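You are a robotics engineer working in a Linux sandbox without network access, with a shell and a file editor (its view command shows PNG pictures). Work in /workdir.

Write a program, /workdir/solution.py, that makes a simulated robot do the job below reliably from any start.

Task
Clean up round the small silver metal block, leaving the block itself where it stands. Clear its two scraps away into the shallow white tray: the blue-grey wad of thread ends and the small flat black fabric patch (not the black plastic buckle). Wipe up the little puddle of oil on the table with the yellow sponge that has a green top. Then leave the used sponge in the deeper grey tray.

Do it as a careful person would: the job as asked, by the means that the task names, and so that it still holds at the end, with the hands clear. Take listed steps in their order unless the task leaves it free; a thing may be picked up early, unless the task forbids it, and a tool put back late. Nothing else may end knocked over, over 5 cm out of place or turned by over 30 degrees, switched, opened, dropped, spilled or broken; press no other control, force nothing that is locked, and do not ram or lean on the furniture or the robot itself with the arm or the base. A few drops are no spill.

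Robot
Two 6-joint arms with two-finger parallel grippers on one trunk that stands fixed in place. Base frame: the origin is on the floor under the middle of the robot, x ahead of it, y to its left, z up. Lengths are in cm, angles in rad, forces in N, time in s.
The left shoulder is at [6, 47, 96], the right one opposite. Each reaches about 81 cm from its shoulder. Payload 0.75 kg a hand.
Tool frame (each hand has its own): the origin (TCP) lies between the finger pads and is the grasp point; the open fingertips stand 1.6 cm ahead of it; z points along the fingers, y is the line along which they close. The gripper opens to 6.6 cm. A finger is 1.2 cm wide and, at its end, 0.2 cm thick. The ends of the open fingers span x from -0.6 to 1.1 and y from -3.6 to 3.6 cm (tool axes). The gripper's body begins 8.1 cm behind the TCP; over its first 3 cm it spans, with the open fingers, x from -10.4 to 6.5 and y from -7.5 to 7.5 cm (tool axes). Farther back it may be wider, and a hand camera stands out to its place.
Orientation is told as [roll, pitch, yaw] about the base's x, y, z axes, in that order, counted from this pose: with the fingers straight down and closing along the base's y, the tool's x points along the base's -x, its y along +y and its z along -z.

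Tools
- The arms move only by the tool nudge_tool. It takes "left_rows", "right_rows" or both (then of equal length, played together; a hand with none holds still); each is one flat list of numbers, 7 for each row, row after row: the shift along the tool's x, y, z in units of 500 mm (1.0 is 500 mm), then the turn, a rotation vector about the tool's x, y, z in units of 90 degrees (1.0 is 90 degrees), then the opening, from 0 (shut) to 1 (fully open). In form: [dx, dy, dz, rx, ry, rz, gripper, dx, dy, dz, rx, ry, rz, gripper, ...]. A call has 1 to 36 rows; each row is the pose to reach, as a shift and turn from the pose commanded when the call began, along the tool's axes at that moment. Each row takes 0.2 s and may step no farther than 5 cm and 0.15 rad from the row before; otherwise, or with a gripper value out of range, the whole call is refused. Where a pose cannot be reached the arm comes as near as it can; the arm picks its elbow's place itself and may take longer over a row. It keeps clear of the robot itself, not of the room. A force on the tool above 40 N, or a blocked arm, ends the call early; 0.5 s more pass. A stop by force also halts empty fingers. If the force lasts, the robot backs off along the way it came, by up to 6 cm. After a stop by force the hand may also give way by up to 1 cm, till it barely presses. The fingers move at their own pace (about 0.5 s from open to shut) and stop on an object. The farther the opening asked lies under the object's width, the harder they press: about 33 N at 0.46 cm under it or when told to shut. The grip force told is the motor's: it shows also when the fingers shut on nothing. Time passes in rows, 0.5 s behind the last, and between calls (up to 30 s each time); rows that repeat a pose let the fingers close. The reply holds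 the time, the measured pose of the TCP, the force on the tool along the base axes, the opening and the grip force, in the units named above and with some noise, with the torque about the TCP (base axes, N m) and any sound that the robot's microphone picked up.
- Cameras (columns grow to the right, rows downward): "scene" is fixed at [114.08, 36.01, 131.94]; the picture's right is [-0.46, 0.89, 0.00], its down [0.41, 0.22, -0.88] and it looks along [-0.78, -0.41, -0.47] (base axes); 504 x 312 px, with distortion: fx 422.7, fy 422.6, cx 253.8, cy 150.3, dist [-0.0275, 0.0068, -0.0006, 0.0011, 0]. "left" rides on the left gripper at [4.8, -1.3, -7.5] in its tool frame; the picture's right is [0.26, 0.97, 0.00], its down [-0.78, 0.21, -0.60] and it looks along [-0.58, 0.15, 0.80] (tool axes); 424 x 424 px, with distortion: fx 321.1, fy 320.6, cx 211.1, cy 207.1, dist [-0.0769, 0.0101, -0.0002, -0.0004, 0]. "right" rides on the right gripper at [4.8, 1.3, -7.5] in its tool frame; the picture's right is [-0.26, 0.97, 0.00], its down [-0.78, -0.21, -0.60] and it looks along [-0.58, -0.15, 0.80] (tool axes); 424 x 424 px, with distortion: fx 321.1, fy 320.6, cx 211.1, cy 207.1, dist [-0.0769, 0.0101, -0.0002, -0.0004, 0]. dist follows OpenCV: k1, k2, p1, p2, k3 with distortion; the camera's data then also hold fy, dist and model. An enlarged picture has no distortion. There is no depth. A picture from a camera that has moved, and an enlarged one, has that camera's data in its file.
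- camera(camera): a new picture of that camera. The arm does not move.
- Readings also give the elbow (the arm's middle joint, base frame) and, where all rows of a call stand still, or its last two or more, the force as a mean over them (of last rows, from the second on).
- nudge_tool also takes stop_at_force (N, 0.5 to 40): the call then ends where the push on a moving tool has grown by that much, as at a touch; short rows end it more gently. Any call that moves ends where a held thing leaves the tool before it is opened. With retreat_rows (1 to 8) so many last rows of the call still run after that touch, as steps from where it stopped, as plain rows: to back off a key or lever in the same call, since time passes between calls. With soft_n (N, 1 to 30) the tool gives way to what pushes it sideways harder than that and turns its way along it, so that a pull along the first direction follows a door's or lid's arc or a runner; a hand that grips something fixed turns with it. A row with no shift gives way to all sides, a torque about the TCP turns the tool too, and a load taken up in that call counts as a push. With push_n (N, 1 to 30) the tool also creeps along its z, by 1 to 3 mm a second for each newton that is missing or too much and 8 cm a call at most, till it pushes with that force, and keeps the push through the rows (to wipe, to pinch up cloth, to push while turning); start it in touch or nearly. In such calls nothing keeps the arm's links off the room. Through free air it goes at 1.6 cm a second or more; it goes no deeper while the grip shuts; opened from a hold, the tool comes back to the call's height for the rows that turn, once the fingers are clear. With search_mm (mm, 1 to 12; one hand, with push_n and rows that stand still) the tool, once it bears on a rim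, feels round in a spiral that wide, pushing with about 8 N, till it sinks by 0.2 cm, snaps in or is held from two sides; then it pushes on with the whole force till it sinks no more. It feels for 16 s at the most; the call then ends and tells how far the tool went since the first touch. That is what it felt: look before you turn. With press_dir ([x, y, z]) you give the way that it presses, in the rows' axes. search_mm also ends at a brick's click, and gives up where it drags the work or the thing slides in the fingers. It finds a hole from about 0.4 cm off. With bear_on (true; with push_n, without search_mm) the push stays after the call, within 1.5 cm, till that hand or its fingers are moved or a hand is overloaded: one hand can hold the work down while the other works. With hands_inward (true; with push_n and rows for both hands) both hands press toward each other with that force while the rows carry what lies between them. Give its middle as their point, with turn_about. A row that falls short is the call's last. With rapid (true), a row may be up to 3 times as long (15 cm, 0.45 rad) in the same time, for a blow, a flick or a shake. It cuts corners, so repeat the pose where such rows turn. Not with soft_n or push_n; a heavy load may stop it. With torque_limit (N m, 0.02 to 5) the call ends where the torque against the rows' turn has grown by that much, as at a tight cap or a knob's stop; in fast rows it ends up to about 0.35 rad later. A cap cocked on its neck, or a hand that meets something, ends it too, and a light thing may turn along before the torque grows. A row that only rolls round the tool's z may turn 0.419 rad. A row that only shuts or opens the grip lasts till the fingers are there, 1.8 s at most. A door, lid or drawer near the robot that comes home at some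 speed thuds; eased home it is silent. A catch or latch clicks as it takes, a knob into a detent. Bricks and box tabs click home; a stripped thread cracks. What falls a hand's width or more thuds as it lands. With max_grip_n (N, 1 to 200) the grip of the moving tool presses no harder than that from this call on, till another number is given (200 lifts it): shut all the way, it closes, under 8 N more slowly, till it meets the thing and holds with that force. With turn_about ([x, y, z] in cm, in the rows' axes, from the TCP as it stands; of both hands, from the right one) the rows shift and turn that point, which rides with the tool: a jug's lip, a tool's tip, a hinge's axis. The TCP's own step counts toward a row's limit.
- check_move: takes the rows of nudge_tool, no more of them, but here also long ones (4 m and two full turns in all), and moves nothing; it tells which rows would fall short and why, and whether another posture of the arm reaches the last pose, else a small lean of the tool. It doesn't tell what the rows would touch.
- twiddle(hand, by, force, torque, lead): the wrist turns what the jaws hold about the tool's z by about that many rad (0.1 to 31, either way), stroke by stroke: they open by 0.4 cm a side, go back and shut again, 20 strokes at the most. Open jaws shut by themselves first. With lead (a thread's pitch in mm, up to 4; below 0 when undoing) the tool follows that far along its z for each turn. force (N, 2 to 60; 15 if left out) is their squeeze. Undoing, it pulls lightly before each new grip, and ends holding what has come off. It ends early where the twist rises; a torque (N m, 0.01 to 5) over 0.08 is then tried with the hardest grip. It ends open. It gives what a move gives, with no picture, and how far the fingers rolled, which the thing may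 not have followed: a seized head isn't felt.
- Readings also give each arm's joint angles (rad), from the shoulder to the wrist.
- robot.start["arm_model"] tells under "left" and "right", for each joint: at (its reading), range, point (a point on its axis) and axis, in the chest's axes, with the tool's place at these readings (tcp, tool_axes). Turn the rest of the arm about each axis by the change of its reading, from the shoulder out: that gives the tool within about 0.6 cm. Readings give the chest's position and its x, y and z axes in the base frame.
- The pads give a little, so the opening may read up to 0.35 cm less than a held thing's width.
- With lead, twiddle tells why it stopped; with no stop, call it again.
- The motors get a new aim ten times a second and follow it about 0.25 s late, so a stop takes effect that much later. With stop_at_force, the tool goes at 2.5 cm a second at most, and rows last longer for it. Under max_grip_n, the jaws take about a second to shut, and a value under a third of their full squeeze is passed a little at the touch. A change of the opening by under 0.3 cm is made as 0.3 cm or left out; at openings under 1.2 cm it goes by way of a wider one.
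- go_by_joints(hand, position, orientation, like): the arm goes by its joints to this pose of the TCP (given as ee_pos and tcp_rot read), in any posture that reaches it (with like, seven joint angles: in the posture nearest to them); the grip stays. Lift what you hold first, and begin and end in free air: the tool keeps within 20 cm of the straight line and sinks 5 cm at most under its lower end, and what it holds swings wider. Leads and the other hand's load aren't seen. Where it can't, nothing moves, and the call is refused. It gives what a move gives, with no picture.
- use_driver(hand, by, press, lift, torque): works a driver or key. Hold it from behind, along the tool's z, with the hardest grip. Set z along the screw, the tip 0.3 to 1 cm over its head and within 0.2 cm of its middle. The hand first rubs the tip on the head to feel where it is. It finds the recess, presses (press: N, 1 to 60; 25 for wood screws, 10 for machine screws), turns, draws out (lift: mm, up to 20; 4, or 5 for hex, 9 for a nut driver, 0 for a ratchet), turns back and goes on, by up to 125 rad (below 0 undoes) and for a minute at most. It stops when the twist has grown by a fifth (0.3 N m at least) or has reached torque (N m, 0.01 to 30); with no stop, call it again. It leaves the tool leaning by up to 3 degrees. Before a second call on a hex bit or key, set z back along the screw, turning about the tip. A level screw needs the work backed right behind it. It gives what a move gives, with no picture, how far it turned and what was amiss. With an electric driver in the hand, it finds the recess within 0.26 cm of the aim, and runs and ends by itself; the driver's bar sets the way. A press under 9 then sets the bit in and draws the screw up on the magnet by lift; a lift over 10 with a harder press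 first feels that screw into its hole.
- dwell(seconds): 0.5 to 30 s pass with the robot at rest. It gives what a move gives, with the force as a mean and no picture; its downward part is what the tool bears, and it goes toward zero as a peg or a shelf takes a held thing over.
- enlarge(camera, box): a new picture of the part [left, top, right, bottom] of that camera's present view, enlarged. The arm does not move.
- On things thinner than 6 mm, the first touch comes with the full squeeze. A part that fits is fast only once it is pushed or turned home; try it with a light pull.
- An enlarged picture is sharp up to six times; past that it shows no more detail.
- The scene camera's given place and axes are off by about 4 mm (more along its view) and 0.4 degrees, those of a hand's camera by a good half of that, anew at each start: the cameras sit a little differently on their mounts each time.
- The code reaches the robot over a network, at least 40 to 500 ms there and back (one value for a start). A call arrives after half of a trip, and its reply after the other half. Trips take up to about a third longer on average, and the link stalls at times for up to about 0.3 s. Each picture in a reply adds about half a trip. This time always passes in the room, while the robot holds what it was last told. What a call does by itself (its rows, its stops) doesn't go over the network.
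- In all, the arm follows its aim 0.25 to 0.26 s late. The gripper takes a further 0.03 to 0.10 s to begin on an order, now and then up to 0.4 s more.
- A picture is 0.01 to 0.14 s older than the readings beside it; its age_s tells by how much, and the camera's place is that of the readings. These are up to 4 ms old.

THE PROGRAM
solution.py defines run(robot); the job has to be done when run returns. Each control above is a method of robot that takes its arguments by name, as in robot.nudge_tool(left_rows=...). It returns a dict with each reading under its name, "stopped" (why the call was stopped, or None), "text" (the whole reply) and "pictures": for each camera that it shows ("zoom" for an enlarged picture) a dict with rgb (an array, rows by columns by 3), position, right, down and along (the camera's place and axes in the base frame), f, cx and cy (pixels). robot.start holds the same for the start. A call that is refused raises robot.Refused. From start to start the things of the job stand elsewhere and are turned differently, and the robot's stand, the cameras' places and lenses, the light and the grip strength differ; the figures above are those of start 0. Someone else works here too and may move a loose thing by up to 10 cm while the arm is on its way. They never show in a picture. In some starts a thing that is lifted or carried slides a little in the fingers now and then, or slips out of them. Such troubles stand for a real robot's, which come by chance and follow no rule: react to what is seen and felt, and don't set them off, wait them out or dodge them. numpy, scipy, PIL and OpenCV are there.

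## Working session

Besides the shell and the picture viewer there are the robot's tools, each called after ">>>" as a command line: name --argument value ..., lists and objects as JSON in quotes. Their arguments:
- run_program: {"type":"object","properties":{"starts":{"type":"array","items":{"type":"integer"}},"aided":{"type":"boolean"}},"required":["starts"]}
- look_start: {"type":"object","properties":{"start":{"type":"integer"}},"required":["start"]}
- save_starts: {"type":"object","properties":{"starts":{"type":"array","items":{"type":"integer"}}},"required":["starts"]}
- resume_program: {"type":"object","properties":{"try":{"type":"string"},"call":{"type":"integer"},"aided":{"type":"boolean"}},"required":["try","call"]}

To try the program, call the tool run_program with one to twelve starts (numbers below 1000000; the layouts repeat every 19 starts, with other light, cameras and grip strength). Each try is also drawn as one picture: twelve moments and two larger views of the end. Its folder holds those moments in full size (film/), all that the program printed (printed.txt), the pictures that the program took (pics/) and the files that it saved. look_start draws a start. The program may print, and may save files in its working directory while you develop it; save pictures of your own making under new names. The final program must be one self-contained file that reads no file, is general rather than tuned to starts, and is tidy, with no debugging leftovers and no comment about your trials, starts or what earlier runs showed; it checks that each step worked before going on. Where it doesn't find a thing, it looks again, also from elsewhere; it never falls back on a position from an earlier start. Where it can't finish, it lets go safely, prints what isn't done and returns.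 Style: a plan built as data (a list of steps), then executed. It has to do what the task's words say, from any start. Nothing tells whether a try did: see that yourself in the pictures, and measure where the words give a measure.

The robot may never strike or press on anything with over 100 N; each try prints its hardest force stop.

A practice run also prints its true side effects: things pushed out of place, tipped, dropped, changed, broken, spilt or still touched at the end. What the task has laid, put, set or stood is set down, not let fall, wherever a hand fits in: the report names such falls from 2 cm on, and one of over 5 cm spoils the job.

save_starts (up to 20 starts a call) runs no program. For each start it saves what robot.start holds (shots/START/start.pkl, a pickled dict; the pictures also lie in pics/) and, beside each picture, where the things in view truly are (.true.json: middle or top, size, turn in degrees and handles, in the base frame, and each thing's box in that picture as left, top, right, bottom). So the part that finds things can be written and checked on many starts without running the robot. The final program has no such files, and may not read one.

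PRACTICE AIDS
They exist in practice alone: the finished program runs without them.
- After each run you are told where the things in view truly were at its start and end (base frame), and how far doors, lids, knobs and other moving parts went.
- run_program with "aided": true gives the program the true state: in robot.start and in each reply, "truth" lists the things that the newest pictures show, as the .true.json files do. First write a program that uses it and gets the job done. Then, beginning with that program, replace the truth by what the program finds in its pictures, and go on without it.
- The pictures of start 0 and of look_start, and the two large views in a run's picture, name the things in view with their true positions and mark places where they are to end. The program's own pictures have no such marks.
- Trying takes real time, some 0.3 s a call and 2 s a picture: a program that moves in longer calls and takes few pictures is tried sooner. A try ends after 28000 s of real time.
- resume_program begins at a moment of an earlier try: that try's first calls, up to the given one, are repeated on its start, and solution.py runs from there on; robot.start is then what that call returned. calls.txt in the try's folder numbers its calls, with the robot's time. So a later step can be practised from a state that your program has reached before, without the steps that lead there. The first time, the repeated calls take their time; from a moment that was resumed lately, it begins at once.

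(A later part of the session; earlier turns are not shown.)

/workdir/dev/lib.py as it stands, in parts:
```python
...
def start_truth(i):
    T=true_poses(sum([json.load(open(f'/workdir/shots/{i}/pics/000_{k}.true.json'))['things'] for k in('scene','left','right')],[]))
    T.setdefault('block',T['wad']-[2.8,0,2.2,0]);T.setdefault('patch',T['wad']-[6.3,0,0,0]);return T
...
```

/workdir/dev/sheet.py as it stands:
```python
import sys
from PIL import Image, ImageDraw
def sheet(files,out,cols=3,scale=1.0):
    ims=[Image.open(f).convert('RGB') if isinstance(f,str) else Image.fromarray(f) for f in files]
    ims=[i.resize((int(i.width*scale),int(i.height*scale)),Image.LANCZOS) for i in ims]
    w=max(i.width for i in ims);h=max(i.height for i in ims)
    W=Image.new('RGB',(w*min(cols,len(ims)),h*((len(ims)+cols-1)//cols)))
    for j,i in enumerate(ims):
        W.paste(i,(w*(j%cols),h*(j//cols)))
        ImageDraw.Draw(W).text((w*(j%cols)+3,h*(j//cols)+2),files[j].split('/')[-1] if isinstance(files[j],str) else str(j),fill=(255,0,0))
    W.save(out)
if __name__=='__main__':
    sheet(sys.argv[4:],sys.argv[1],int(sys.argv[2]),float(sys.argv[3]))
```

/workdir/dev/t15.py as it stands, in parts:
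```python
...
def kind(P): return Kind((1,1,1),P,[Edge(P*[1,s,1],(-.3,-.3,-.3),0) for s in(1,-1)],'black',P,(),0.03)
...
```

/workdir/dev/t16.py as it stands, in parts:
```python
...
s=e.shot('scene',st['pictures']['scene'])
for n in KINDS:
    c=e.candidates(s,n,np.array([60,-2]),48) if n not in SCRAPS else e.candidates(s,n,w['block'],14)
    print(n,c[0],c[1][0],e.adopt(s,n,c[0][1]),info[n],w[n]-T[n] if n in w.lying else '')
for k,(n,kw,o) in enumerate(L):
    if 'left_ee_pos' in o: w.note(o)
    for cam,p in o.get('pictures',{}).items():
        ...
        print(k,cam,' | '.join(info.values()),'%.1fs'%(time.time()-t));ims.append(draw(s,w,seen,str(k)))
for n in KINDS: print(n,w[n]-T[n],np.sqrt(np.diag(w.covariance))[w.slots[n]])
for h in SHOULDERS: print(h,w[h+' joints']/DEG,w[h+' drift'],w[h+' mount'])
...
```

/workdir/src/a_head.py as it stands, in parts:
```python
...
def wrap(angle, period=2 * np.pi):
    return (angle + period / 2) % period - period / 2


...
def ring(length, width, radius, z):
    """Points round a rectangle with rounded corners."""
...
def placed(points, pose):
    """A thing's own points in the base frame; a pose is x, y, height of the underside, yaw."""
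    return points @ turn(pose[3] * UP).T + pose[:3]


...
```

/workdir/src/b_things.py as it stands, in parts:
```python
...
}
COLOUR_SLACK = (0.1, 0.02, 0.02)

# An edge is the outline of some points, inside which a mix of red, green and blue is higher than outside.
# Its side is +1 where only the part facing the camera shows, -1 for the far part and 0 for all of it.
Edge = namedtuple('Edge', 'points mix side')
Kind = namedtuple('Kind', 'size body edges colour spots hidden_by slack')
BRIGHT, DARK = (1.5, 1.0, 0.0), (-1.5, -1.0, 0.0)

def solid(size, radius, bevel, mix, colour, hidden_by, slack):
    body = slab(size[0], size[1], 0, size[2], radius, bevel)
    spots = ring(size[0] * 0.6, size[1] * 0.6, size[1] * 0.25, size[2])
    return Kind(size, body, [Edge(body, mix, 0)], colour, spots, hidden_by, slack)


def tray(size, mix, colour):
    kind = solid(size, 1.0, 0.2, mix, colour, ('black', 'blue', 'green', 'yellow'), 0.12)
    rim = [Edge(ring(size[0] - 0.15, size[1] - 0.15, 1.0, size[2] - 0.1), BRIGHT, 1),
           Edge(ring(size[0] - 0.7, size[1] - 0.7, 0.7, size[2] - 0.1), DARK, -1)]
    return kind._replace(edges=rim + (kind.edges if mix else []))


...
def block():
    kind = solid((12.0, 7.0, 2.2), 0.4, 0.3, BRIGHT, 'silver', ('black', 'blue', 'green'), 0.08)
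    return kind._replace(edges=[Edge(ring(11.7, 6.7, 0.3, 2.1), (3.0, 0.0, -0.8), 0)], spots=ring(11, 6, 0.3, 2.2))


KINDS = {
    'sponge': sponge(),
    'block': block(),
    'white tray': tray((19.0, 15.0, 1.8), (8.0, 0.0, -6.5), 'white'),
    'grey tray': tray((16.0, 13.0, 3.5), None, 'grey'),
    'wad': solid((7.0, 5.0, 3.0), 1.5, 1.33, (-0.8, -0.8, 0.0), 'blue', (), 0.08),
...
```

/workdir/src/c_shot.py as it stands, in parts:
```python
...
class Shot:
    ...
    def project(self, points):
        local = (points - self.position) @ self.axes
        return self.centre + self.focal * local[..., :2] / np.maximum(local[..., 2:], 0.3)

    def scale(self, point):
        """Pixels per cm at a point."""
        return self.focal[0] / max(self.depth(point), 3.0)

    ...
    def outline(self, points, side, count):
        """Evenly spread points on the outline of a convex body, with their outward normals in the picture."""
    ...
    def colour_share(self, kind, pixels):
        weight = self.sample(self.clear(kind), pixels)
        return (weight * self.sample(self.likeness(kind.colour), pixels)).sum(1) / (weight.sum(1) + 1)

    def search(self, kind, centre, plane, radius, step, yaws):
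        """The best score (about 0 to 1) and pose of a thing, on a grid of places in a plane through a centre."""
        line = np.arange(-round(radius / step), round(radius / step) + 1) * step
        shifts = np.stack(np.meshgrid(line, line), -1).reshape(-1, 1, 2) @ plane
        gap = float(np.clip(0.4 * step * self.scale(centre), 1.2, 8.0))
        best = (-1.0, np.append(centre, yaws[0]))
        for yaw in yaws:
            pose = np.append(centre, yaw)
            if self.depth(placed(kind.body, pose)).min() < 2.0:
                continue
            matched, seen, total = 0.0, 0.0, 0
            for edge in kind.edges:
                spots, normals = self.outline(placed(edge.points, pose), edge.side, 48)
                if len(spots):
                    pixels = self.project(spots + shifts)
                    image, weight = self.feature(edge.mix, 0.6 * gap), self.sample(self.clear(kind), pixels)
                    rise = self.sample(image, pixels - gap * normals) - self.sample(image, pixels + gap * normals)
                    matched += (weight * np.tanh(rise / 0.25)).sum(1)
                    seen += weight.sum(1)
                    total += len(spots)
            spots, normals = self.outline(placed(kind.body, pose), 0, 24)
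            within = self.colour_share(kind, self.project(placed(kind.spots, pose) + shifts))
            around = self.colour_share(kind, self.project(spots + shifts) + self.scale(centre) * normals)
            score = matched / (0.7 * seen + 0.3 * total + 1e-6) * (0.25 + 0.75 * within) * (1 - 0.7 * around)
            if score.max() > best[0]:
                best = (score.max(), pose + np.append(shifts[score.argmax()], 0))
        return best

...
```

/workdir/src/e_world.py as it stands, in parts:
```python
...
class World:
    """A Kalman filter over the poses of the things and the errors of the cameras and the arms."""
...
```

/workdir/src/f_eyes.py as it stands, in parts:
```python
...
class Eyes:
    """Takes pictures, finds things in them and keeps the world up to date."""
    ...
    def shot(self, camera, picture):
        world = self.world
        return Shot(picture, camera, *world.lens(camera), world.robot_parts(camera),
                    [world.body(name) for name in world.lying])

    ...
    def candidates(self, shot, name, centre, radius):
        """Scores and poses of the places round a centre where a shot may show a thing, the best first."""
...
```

View /workdir/pics/a.png

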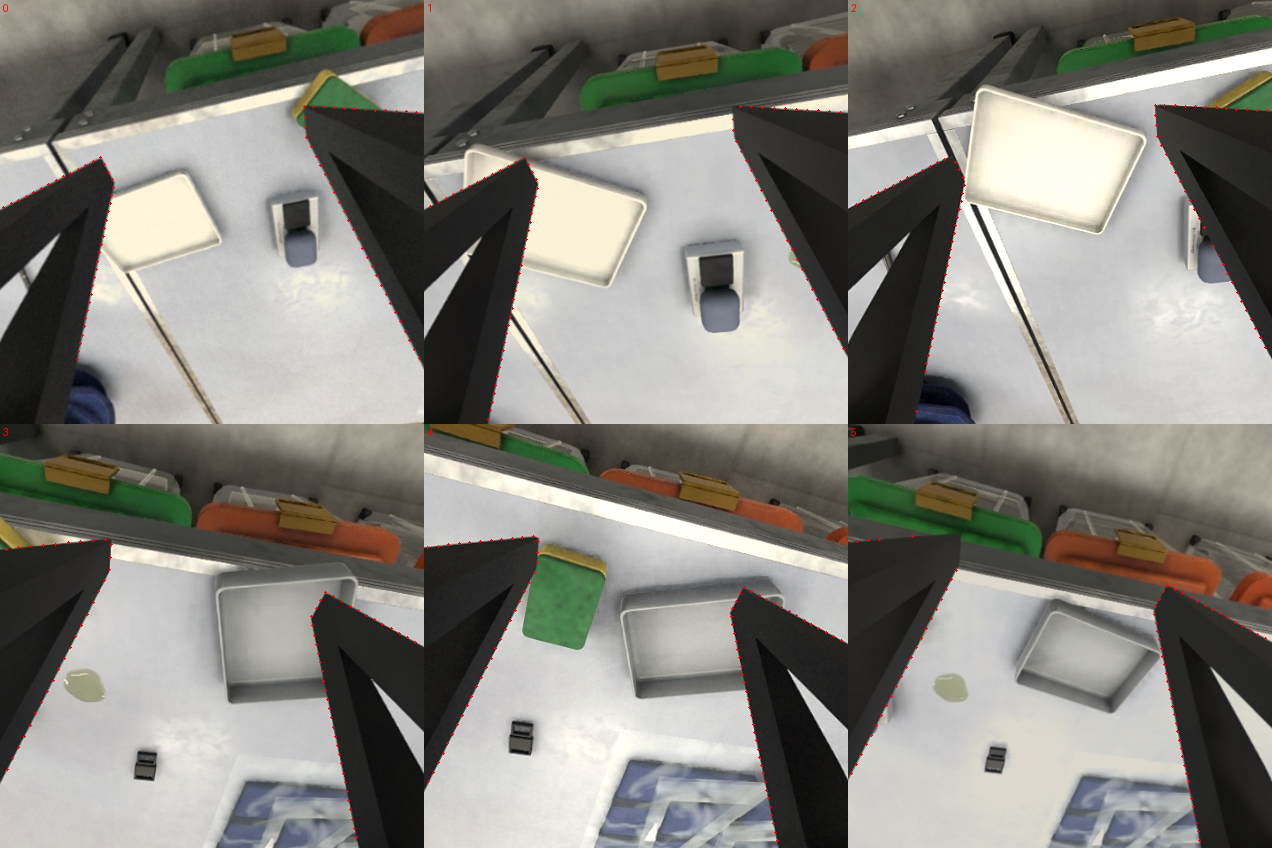

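```bash
cd /workdir && python3 - <<'EOF'
s=open('src/c_shot.py').read()
s=s.replace('''            spots, normals = self.outline(placed(kind.body, pose), 0, 24)
            within = self.colour_share(kind, self.project(placed(kind.spots, pose) + shifts))
            around = self.colour_share(kind, self.project(spots + shifts) + self.scale(centre) * normals)
            score = matched / (0.7 * seen + 0.3 * total + 1e-6) * (0.25 + 0.75 * within) * (1 - 0.7 * around)
''','''            within = self.colour_share(kind, self.project(placed(kind.spots, pose) + shifts))
            score = matched / (0.7 * seen + 0.3 * total + 1e-6) * (0.25 + 0.75 * within)
            if kind.colour not in PALE:
                spots, normals = self.outline(placed(kind.body, pose), 0, 24)
                score *= 1 - 0.8 * self.colour_share(kind, self.project(spots + shifts) + self.scale(centre) * normals)
''')
open('src/c_shot.py','w').write(s)
s=open('src/b_things.py').read()
s=s.replace("COLOUR_SLACK = (0.1, 0.02, 0.02)\n","COLOUR_SLACK = (0.1, 0.02, 0.02)\nPALE = ('white', 'grey', 'silver')\n")
s=s.replace('''    kind = solid((12.0, 7.0, 2.2), 0.4, 0.3, BRIGHT, 'silver', ('black', 'blue', 'green'), 0.08)
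    return kind._replace(edges=[Edge(ring(11.7, 6.7, 0.3, 2.1), (3.0, 0.0, -0.8), 0)], spots=ring(11, 6, 0.3, 2.2))
''','''    kind = solid((12.0, 7.0, 2.2), 0.4, 0.3, (2.0, 0.0, -3.2), 'silver', ('black', 'blue', 'green'), 0.12)
    return kind._replace(edges=kind.edges + [Edge(ring(11.9, 6.9, 0.3, 2.0), BRIGHT, 1)], spots=ring(11, 6, 0.3, 2.2))
''')
open('src/b_things.py','w').write(s)
EOF
cat > dev/t17.py <<'EOF'
from lib import *
for i in range(int(sys.argv[1]),int(sys.argv[2])):
    st=pickle.load(open(f'shots/{i}/start.pkl','rb'));T=start_truth(i)
    class R: start=st
    w=World(st);e=Eyes(R,w);s=e.shot('scene',st['pictures']['scene']);out='';t0=time.time()
    for n in ('sponge','white tray','grey tray','block','wad','patch'):
        C=e.candidates(s,n,np.array([60,-2]),48);b=C[0];sec=next(c for c in C if np.linalg.norm(c[1][:2]-b[1][:2])>5)
        g=T.get(n,np.full(4,np.nan));er=np.linalg.norm(b[1][:2]-g[:2]);ey=wrap(b[1][3]-g[3],np.pi)/DEG
        out+=f'{n[:5]} {b[0]:.2f}/{sec[0]:.2f} {er:.1f} {ey:3.0f}{"!!" if er>4 or abs(ey)>16 else "  "}| '
        w.lay(n,b[1],1.)
    print(i,out,round(time.time()-t0,1),flush=True)
EOF
(python3 dev/t17.py 0 19 > /tmp/a.txt & python3 dev/t17.py 19 39 > /tmp/b.txt; wait); cat /tmp/a.txt /tmp/b.txt
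```

```text
0 spong 0.80/0.07 0.7  -1  | white 0.64/0.30 0.6  -1  | grey  0.67/0.33 1.1  -1  | block 0.44/0.39 0.8   0  | wad 0.57/0.14 0.9   0  | patch 0.76/0.32 0.5   0  |  6.7
1 spong 0.77/0.12 0.9  -1  | white 0.61/0.15 nan nan  | grey  0.56/0.36 3.4  -4  | block 0.52/0.30 1.1   0  | wad 0.65/0.18 1.3   0  | patch 0.76/0.48 0.7   0  |  7.2
2 spong 0.85/0.07 0.2  -2  | white 0.68/0.32 0.4  -0  | grey  0.62/0.35 2.8   3  | block 0.48/0.38 0.7   0  | wad 0.67/0.16 0.5   0  | patch 0.81/0.40 0.7   0  |  7.2
3 spong 0.89/0.12 0.5   4  | white 0.63/0.20 nan nan  | grey  0.78/0.56 0.7   0  | block 0.49/0.45 1.1   0  | wad 0.52/0.31 1.3  15  | patch 0.86/0.37 0.6   0  |  7.0
4 spong 0.89/0.15 0.5   1  | white 0.61/0.31 nan nan  | grey  0.60/0.33 0.4   1  | block 0.48/0.41 0.1   0  | wad 0.52/0.19 0.2   0  | patch 0.85/0.30 0.3   0  |  7.0
5 spong 0.73/0.07 1.0   2  | white 0.51/0.20 0.9  -3  | grey  0.75/0.37 1.6   1  | block 0.47/0.42 1.5   0  | wad 0.38/0.30 1.6   0  | patch 0.65/0.38 1.1   0  |  6.9
6 spong 0.86/0.12 0.8  -1  | white 0.43/0.26 nan nan  | grey  0.67/0.37 0.7  -7  | block 0.48/0.46 15.3 -38!!| wad 0.64/0.25 5.9   0!!| patch 0.82/0.40 6.2   0!!|  7.1
7 spong 0.82/0.11 0.1   3  | white 0.45/0.33 0.2  -2  | grey  0.70/0.29 0.7   4  | block 0.39/0.37 0.8   0  | wad 0.55/0.12 0.5   0  | patch 0.70/0.27 0.1   0  |  7.3
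8 spong 0.88/0.11 0.7  -2  | white 0.76/0.36 0.9  -1  | grey  0.73/0.39 0.8  -3  | block 0.50/0.39 0.8   0  | wad 0.57/0.53 1.0   0  | patch 0.82/0.42 0.8   0  |  7.0
9 spong 0.61/0.11 0.6  -4  | white 0.52/0.23 0.9  -2  | grey  0.70/0.63 0.8   8  | block 0.45/0.45 2.1   0  | wad 0.60/0.20 1.5   0  | patch 0.61/0.47 1.2   0  |  7.0
10 spong 0.88/0.08 1.8   0  | white 0.57/0.24 nan nan  | grey  0.65/0.52 0.4   0  | block 0.44/0.41 0.9   0  | wad 0.61/0.54 1.5   0  | patch 0.79/0.34 1.8   0  |  7.0
11 spong 0.87/0.14 3.3   1  | white 0.46/0.22 4.3   1!!| grey  0.69/0.37 1.7  -1  | block 0.49/0.43 3.2   0  | wad 0.72/0.29 3.6   0  | patch 0.86/0.48 3.6   0  |  7.1
12 spong 0.87/0.11 1.8  -5  | white 0.58/0.37 0.4   0  | grey  0.76/0.36 3.5  -7  | block 0.61/0.60 2.1   0  | wad 0.88/0.56 2.5   0  | patch 0.81/0.46 2.3   0  |  6.8
13 spong 0.83/0.09 0.5   5  | white 0.55/0.25 0.3   0  | grey  0.90/0.42 1.7   1  | block 0.51/0.46 0.7   0  | wad 0.56/0.53 0.7   0  | patch 0.85/0.33 0.7   0  |  6.6
14 spong 0.89/0.08 0.3   2  | white 0.50/0.24 0.4   1  | grey  0.73/0.47 0.8  -3  | block 0.44/0.44 22.3 -68!!| wad 0.66/0.51 42.9 -90!!| patch 0.79/0.48 3.7   0  |  6.4
15 spong 0.91/0.11 0.6  -1  | white 0.50/0.29 1.0  -4  | grey  0.67/0.52 0.1  -3  | block 0.55/0.40 0.1   0  | wad 0.83/0.29 0.3   0  | patch 0.84/0.48 0.5 -15  |  6.9
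16 spong 0.87/0.10 0.3  -2  | white 0.66/0.26 0.3  -2  | grey  0.80/0.36 1.9   1  | block 0.56/0.42 0.7   0  | wad 0.77/0.55 0.6   0  | patch 0.87/0.43 0.6   0  |  6.8
17 spong 0.78/0.11 1.7  -2  | white 0.65/0.28 nan nan  | grey  0.58/0.47 2.4 -86!!| block 0.42/0.36 2.3   0  | wad 0.68/0.20 1.7   0  | patch 0.78/0.54 1.4   0  |  6.2
18 spong 0.89/0.07 1.1  -1  | white 0.64/0.31 1.0  -3  | grey  0.58/0.46 0.8  -1  | block 0.50/0.48 0.9   0  | wad 0.42/0.18 0.7 -75!!| patch 0.80/0.49 1.3   0  |  5.3
19 spong 0.84/0.11 0.7  -1  | white 0.55/0.32 0.9  -1  | grey  0.84/0.60 2.0  89!!| block 0.64/0.57 0.7   0  | wad 0.78/0.54 1.0   0  | patch 0.88/0.49 0.7   0  |  7.1
20 spong 0.90/0.12 0.9  -1  | white 0.62/0.21 nan nan  | grey  0.75/0.52 1.2  -4  | block 0.48/0.36 1.1   0  | wad 0.72/0.22 1.0   0  | patch 0.82/0.44 1.1   0  |  6.8
21 spong 0.87/0.08 1.7  -2  | white 0.57/0.41 2.3  -0  | grey  0.80/0.59 1.6   3  | block 0.53/0.39 2.9   0  | wad 0.58/0.50 2.5   0  | patch 0.87/0.44 2.5   0  |  6.8
22 spong 0.88/0.11 1.7   4  | white 0.55/0.20 1.7  -1  | grey  0.85/0.48 1.4   0  | block 0.52/0.45 2.2   0  | wad 0.65/0.20 2.0 -15  | patch 0.80/0.56 2.6   0  |  6.9
23 spong 0.87/0.15 0.5   1  | white 0.70/0.26 0.3  -0  | grey  0.58/0.36 1.4   1  | block 0.43/0.39 1.6   0  | wad 0.58/0.16 0.9   0  | patch 0.81/0.54 0.7   0  |  7.0
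24 spong 0.87/0.10 0.4   2  | white 0.65/0.19 0.6  -3  | grey  0.79/0.51 2.2  69!!| block 0.56/0.44 1.4   0  | wad 0.71/0.55 1.2   0  | patch 0.87/0.45 1.0   0  |  6.7
25 spong 0.89/0.13 0.9  -1  | white 0.62/0.20 nan nan  | grey  0.81/0.39 0.8   1  | block 0.41/0.39 1.5   0  | wad 0.54/0.20 1.7   0  | patch 0.78/0.47 1.0   0  |  6.8
26 spong 0.84/0.09 1.7   3  | white 0.53/0.34 3.7  -2  | grey  0.77/0.61 1.4  -3  | block 0.60/0.43 1.5   0  | wad 0.82/0.44 1.4   0  | patch 0.89/0.52 1.7   0  |  7.3
27 spong 0.86/0.10 1.5  -2  | white 0.73/0.21 1.4  -1  | grey  0.62/0.36 0.8  -3  | block 0.42/0.42 14.1 -38!!| wad 0.53/0.28 4.6   0!!| patch 0.80/0.46 4.9   0!!|  6.9
28 spong 0.87/0.10 1.9   3  | white 0.72/0.25 0.9  -2  | grey  0.91/0.63 2.1   1  | block 0.55/0.51 0.7   0  | wad 0.79/0.49 0.5   0  | patch 0.82/0.40 1.3   0  |  7.0
29 spong 0.86/0.15 1.2   0  | white 0.52/0.19 1.6   2  | grey  0.61/0.56 0.4   0  | block 0.52/0.39 0.7   0  | wad 0.56/0.38 0.6  15  | patch 0.80/0.48 1.3   0  |  7.1
30 spong 0.85/0.10 1.2   1  | white 0.82/0.18 0.7   1  | grey  0.82/0.46 1.7  14  | block 0.57/0.45 0.1   0  | wad 0.71/0.45 0.5 -15  | patch 0.79/0.63 1.1   0  |  7.0
31 spong 0.77/0.08 1.2   3  | white 0.39/0.23 0.9   0  | grey  0.75/0.30 1.6   0  | block 0.45/0.40 1.5   0  | wad 0.35/0.30 1.4  15  | patch 0.63/0.42 1.0  15  |  7.2
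32 spong 0.88/0.07 1.2   5  | white 0.64/0.24 1.8   0  | grey  0.65/0.48 0.4   1  | block 0.48/0.35 0.1   0  | wad 0.69/0.27 0.5   0  | patch 0.82/0.29 0.6   0  |  6.9
33 spong 0.90/0.11 1.2   2  | white 0.48/0.20 2.0   1  | grey  0.89/0.48 2.2  -3  | block 0.60/0.44 1.3   0  | wad 0.83/0.51 1.4   0  | patch 0.86/0.46 1.2   0  |  6.9
34 spong 0.78/0.07 0.7  -1  | white 0.50/0.31 0.6  -4  | grey  0.56/0.27 1.7  -3  | block 0.49/0.39 1.1   0  | wad 0.45/0.15 1.7 -90!!| patch 0.70/0.45 1.3   0  |  7.3
35 spong 0.90/0.10 2.0  -2  | white 0.53/0.20 1.3 -10  | grey  0.82/0.60 1.9   1  | block 0.49/0.42 3.1   0  | wad 0.75/0.37 3.5   0  | patch 0.77/0.57 2.7   0  |  6.8
36 spong 0.89/0.10 0.3  -2  | white 0.73/0.21 nan nan  | grey  0.83/0.41 0.4 -18!!| block 0.50/0.41 1.4   0  | wad 0.85/0.54 1.1   0  | patch 0.82/0.51 0.9   0  |  6.4
37 spong 0.84/0.07 0.6  -1  | white 0.46/0.19 nan nan  | grey  0.66/0.42 1.7  -1  | block 0.43/0.38 1.6   0  | wad 0.54/0.17 0.9   0  | patch 0.80/0.48 1.0   0  |  5.3
38 spong 0.85/0.17 1.2  -1  | white 0.58/0.20 1.2  -1  | grey  0.85/0.45 2.3   7  | block 0.47/0.44 1.4   0  | wad 0.65/0.51 1.5   0  | patch 0.82/0.47 1.4   0  |  5.4
```

```bash
cd /workdir && python3 - <<'EOF'
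s=open('src/b_things.py').read()
s=s.replace("BRIGHT, DARK = (1.5, 1.0, 0.0), (-1.5, -1.0, 0.0)","BRIGHT, DARK, DULL = (1.5, 1.0, 0.0), (-1.5, -1.0, 0.0), (2.0, 0.0, -3.2)")
s=s.replace("(2.0, 0.0, -3.2), 'silver'","DULL, 'silver'").replace("None, 'grey'","DULL, 'grey'").replace("rim + (kind.edges if mix else [])","rim + kind.edges")
open('src/b_things.py','w').write(s)
s=open('dev/t16.py').read()
s=s.replace("for n in KINDS:\n    c=","for n in ('sponge','white tray','grey tray','block','wad','patch'):\n    c=").replace("for n in KINDS: print(n,w[n]","for n in w.lying: print(n,w[n]")
s=s.replace("if n in w.lying else '')\n","if n in w.lying else '')\n    if n not in w.lying: w.lay(n,c[0][1],1.5)\n")
open('dev/t16.py','w').write(s)
EOF
python3 dev/t16.py 003_start7
```

```text
left True [ 0.32 -0.01 -0.18  0.    0.   -0.  ]
right True [ 0.15 -0.11  0.13 -0.    0.    0.  ]
sponge (np.float32(0.8193104), array([47.4 , -5.5 , 80.  ,  0.52])) 0.1117301 True spong 0.82/0.99/1.0 x1 [-0.54 -0.29 -0.    3.14]
white tray (np.float32(0.46332508), array([ 47.4 , -29.3 ,  80.  ,   1.05])) 0.2401679 False white 0.48/0.53/1.0 
grey tray (np.float32(0.4669365), array([48.8 , 20.4 , 80.  ,  1.44])) 0.3122355 True grey  0.48/0.73/1.0 x0 [-0.28  0.07 -0.    0.01]
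block (np.float32(0.46207583), array([62.1, -9. , 80. ,  0. ])) 0.40146688 True block 0.44/0.66/0.8 x0 [-0.04 -0.02  0.    0.01]
wad (np.float32(0.49358627), array([64.54, -8.97, 82.2 ,  0.  ])) 0.12878263 True wad 0.54/0.78/1.0 x4 [-0.06  0.18  0.    0.02]
patch (np.float32(0.7037209), array([57.99, -8.79, 82.2 ,  0.  ])) 0.68905926 True patch 0.69/1.00/0.6 x0 [-0.14  0.07 -0.    0.01]
0 scene spong 0.82/0.99/1.0 x1 | block 0.43/0.66/0.8 x0 | white 0.49/0.54/1.0 | grey  0.49/0.75/1.0 x1 | wad 0.54/0.78/1.0 x4 | patch 0.71/1.00/0.6 x0 0.2s
0 right block 0.32/0.52/0.7 | white 0.55/0.85/0.8 x0 | wad 0.81/0.86/1.0 x3 | patch 0.63/0.79/1.0 x3 0.2s
0 left grey  0.55/0.86/0.7 x1 0.1s
1 zoom spong 0.82/1.00/1.0 x4 | block 0.38/0.64/0.8 x1 | white 0.63/0.82/1.0 x1 | wad 0.51/0.79/1.0 x9 | patch 0.73/1.00/0.6 x1 0.1s
2 zoom spong 0.83/1.00/1.0 x2 | block 0.38/0.64/0.8 x0 | white 0.66/0.83/1.0 x1 | grey  0.50/0.77/1.0 x1 | wad 0.50/0.79/1.0 x5 | patch 0.73/1.00/0.6 x0 0.2s
3 zoom spong 0.83/1.00/1.0 x2 | block 0.26/0.57/0.5 x0 | grey  0.51/0.79/1.0 x1 | wad 0.25/0.52/0.6 | patch 0.72/1.00/0.6 x0 0.1s
6 right spong 0.64/1.00/0.5 x2 | block 0.32/0.78/0.4 x14 | white 0.81/0.98/0.8 x1 | wad 0.60/0.93/0.5 x1 0.1s
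9 right spong 0.68/1.00/0.6 x1 | block 0.23/0.52/0.7 | wad 0.73/0.84/1.0 x2 | patch 0.66/0.82/1.0 x1 0.1s
12 right spong 0.82/1.00/0.8 x2 | block 0.30/0.57/0.9 x61 x14 | wad 0.74/0.85/1.0 x1 | patch 0.68/0.82/1.0 x0 0.2s
15 right white 0.58/0.99/0.8 x1 0.1s
18 right block 0.22/0.75/0.5 | wad 0.59/0.96/0.8 x23 | patch 0.40/0.69/0.6 x10 0.1s
21 right block 0.19/0.40/0.8 | wad 0.72/0.92/1.0 x15 | patch 0.69/0.82/1.0 x10 0.1s
24 right block 0.14 | wad 0.74/0.89/1.0 x8 | patch 0.53/0.75/0.6 x1 0.1s
27 right block 0.16/0.50/0.4 | wad 0.70/0.92/1.0 x4 | patch 0.52/0.82/1.0 x3 0.1s
30 right wad 0.73/0.88/1.0 x3 0.1s
33 right wad 0.79/0.93/0.8 x5 0.1s
36 right block 0.19 | wad 0.67/0.89/0.9 x9 | patch 0.64/0.83/1.0 x1 0.1s
39 right wad 0.60/0.90/0.7 x2 0.1s
42 right  0.0s
45 right spong 0.68/1.00/0.5 x1 | block 0.36/0.74/0.5 x18 | white 0.81/0.98/0.8 x3 | wad 0.63/0.93/0.5 x3 0.1s
48 right white 0.70/0.91/0.7 x0 0.1s
51 left grey  0.56/0.89/0.6 x1 0.1s
54 left spong 0.74/1.00/0.7 x4 | block 0.27/0.62/0.7 x20 | wad 0.81/0.88/1.0 x3 | patch 0.71/0.83/1.0 x14 0.1s
57 left spong 0.89/1.00/1.0 x2 | block 0.36/0.62/0.8 x11 | white 0.50/0.99/0.4 x3 | wad 0.79/0.99/1.0 x2 | patch 0.73/0.88/1.0 x5 0.2s
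60 left spong 0.88/1.00/1.0 x2 | block 0.37/0.68/0.6 x5 | wad 0.69/0.99/1.0 x2 | patch 0.73/0.98/1.0 x6 0.1s
63 left spong 0.80/1.00/0.9 x1 | wad 0.63/0.99/1.0 x2 | patch 0.70/0.85/1.0 x1 0.1s
66 left block 0.40/0.90/0.7 x5 | wad 0.73/0.92/1.0 x7 | patch 0.77/0.88/1.0 x2 0.1s
69 left block 0.36/0.91/0.6 x2 | wad 0.67/0.98/0.8 x13 0.1s
72 left grey  0.59/0.90/0.7 x2 0.1s
75 left grey  0.54/0.85/0.6 x0 0.1s
patch [-0.69  0.1   0.01 -0.  ] [0.25 0.26 0.03 0.01]
grey tray [-0.62  0.19 -0.01  0.01] [0.27 0.26 0.04 0.01]
white tray [-0.69  0.11  0.02  3.14] [0.26 0.26 0.03 0.01]
sponge [-0.73  0.13  0.03  3.14] [0.25 0.25 0.03 0.01]
block [-0.82  0.06 -0.06  0.  ] [0.25 0.27 0.05 0.01]
wad [-0.8   0.19 -0.01 -0.01] [0.25 0.27 0.03 0.01]
left [ 0.34 -0.74  0.66 -1.47  1.36  0.95] [ 0.06  0.09 -0.01  0.    0.    0.  ] [ 0.32 -0.01 -0.19  0.    0.   -0.  ]
right [ 0.19 -0.33  0.09 -0.27  1.48 -2.52] [ 0.1  -0.14 -0.06  0.    0.   -0.  ] [ 0.15 -0.13  0.13 -0.    0.    0.  ]
[-0.64 -0.28 -0.11  0.    0.   -0.  ]
```

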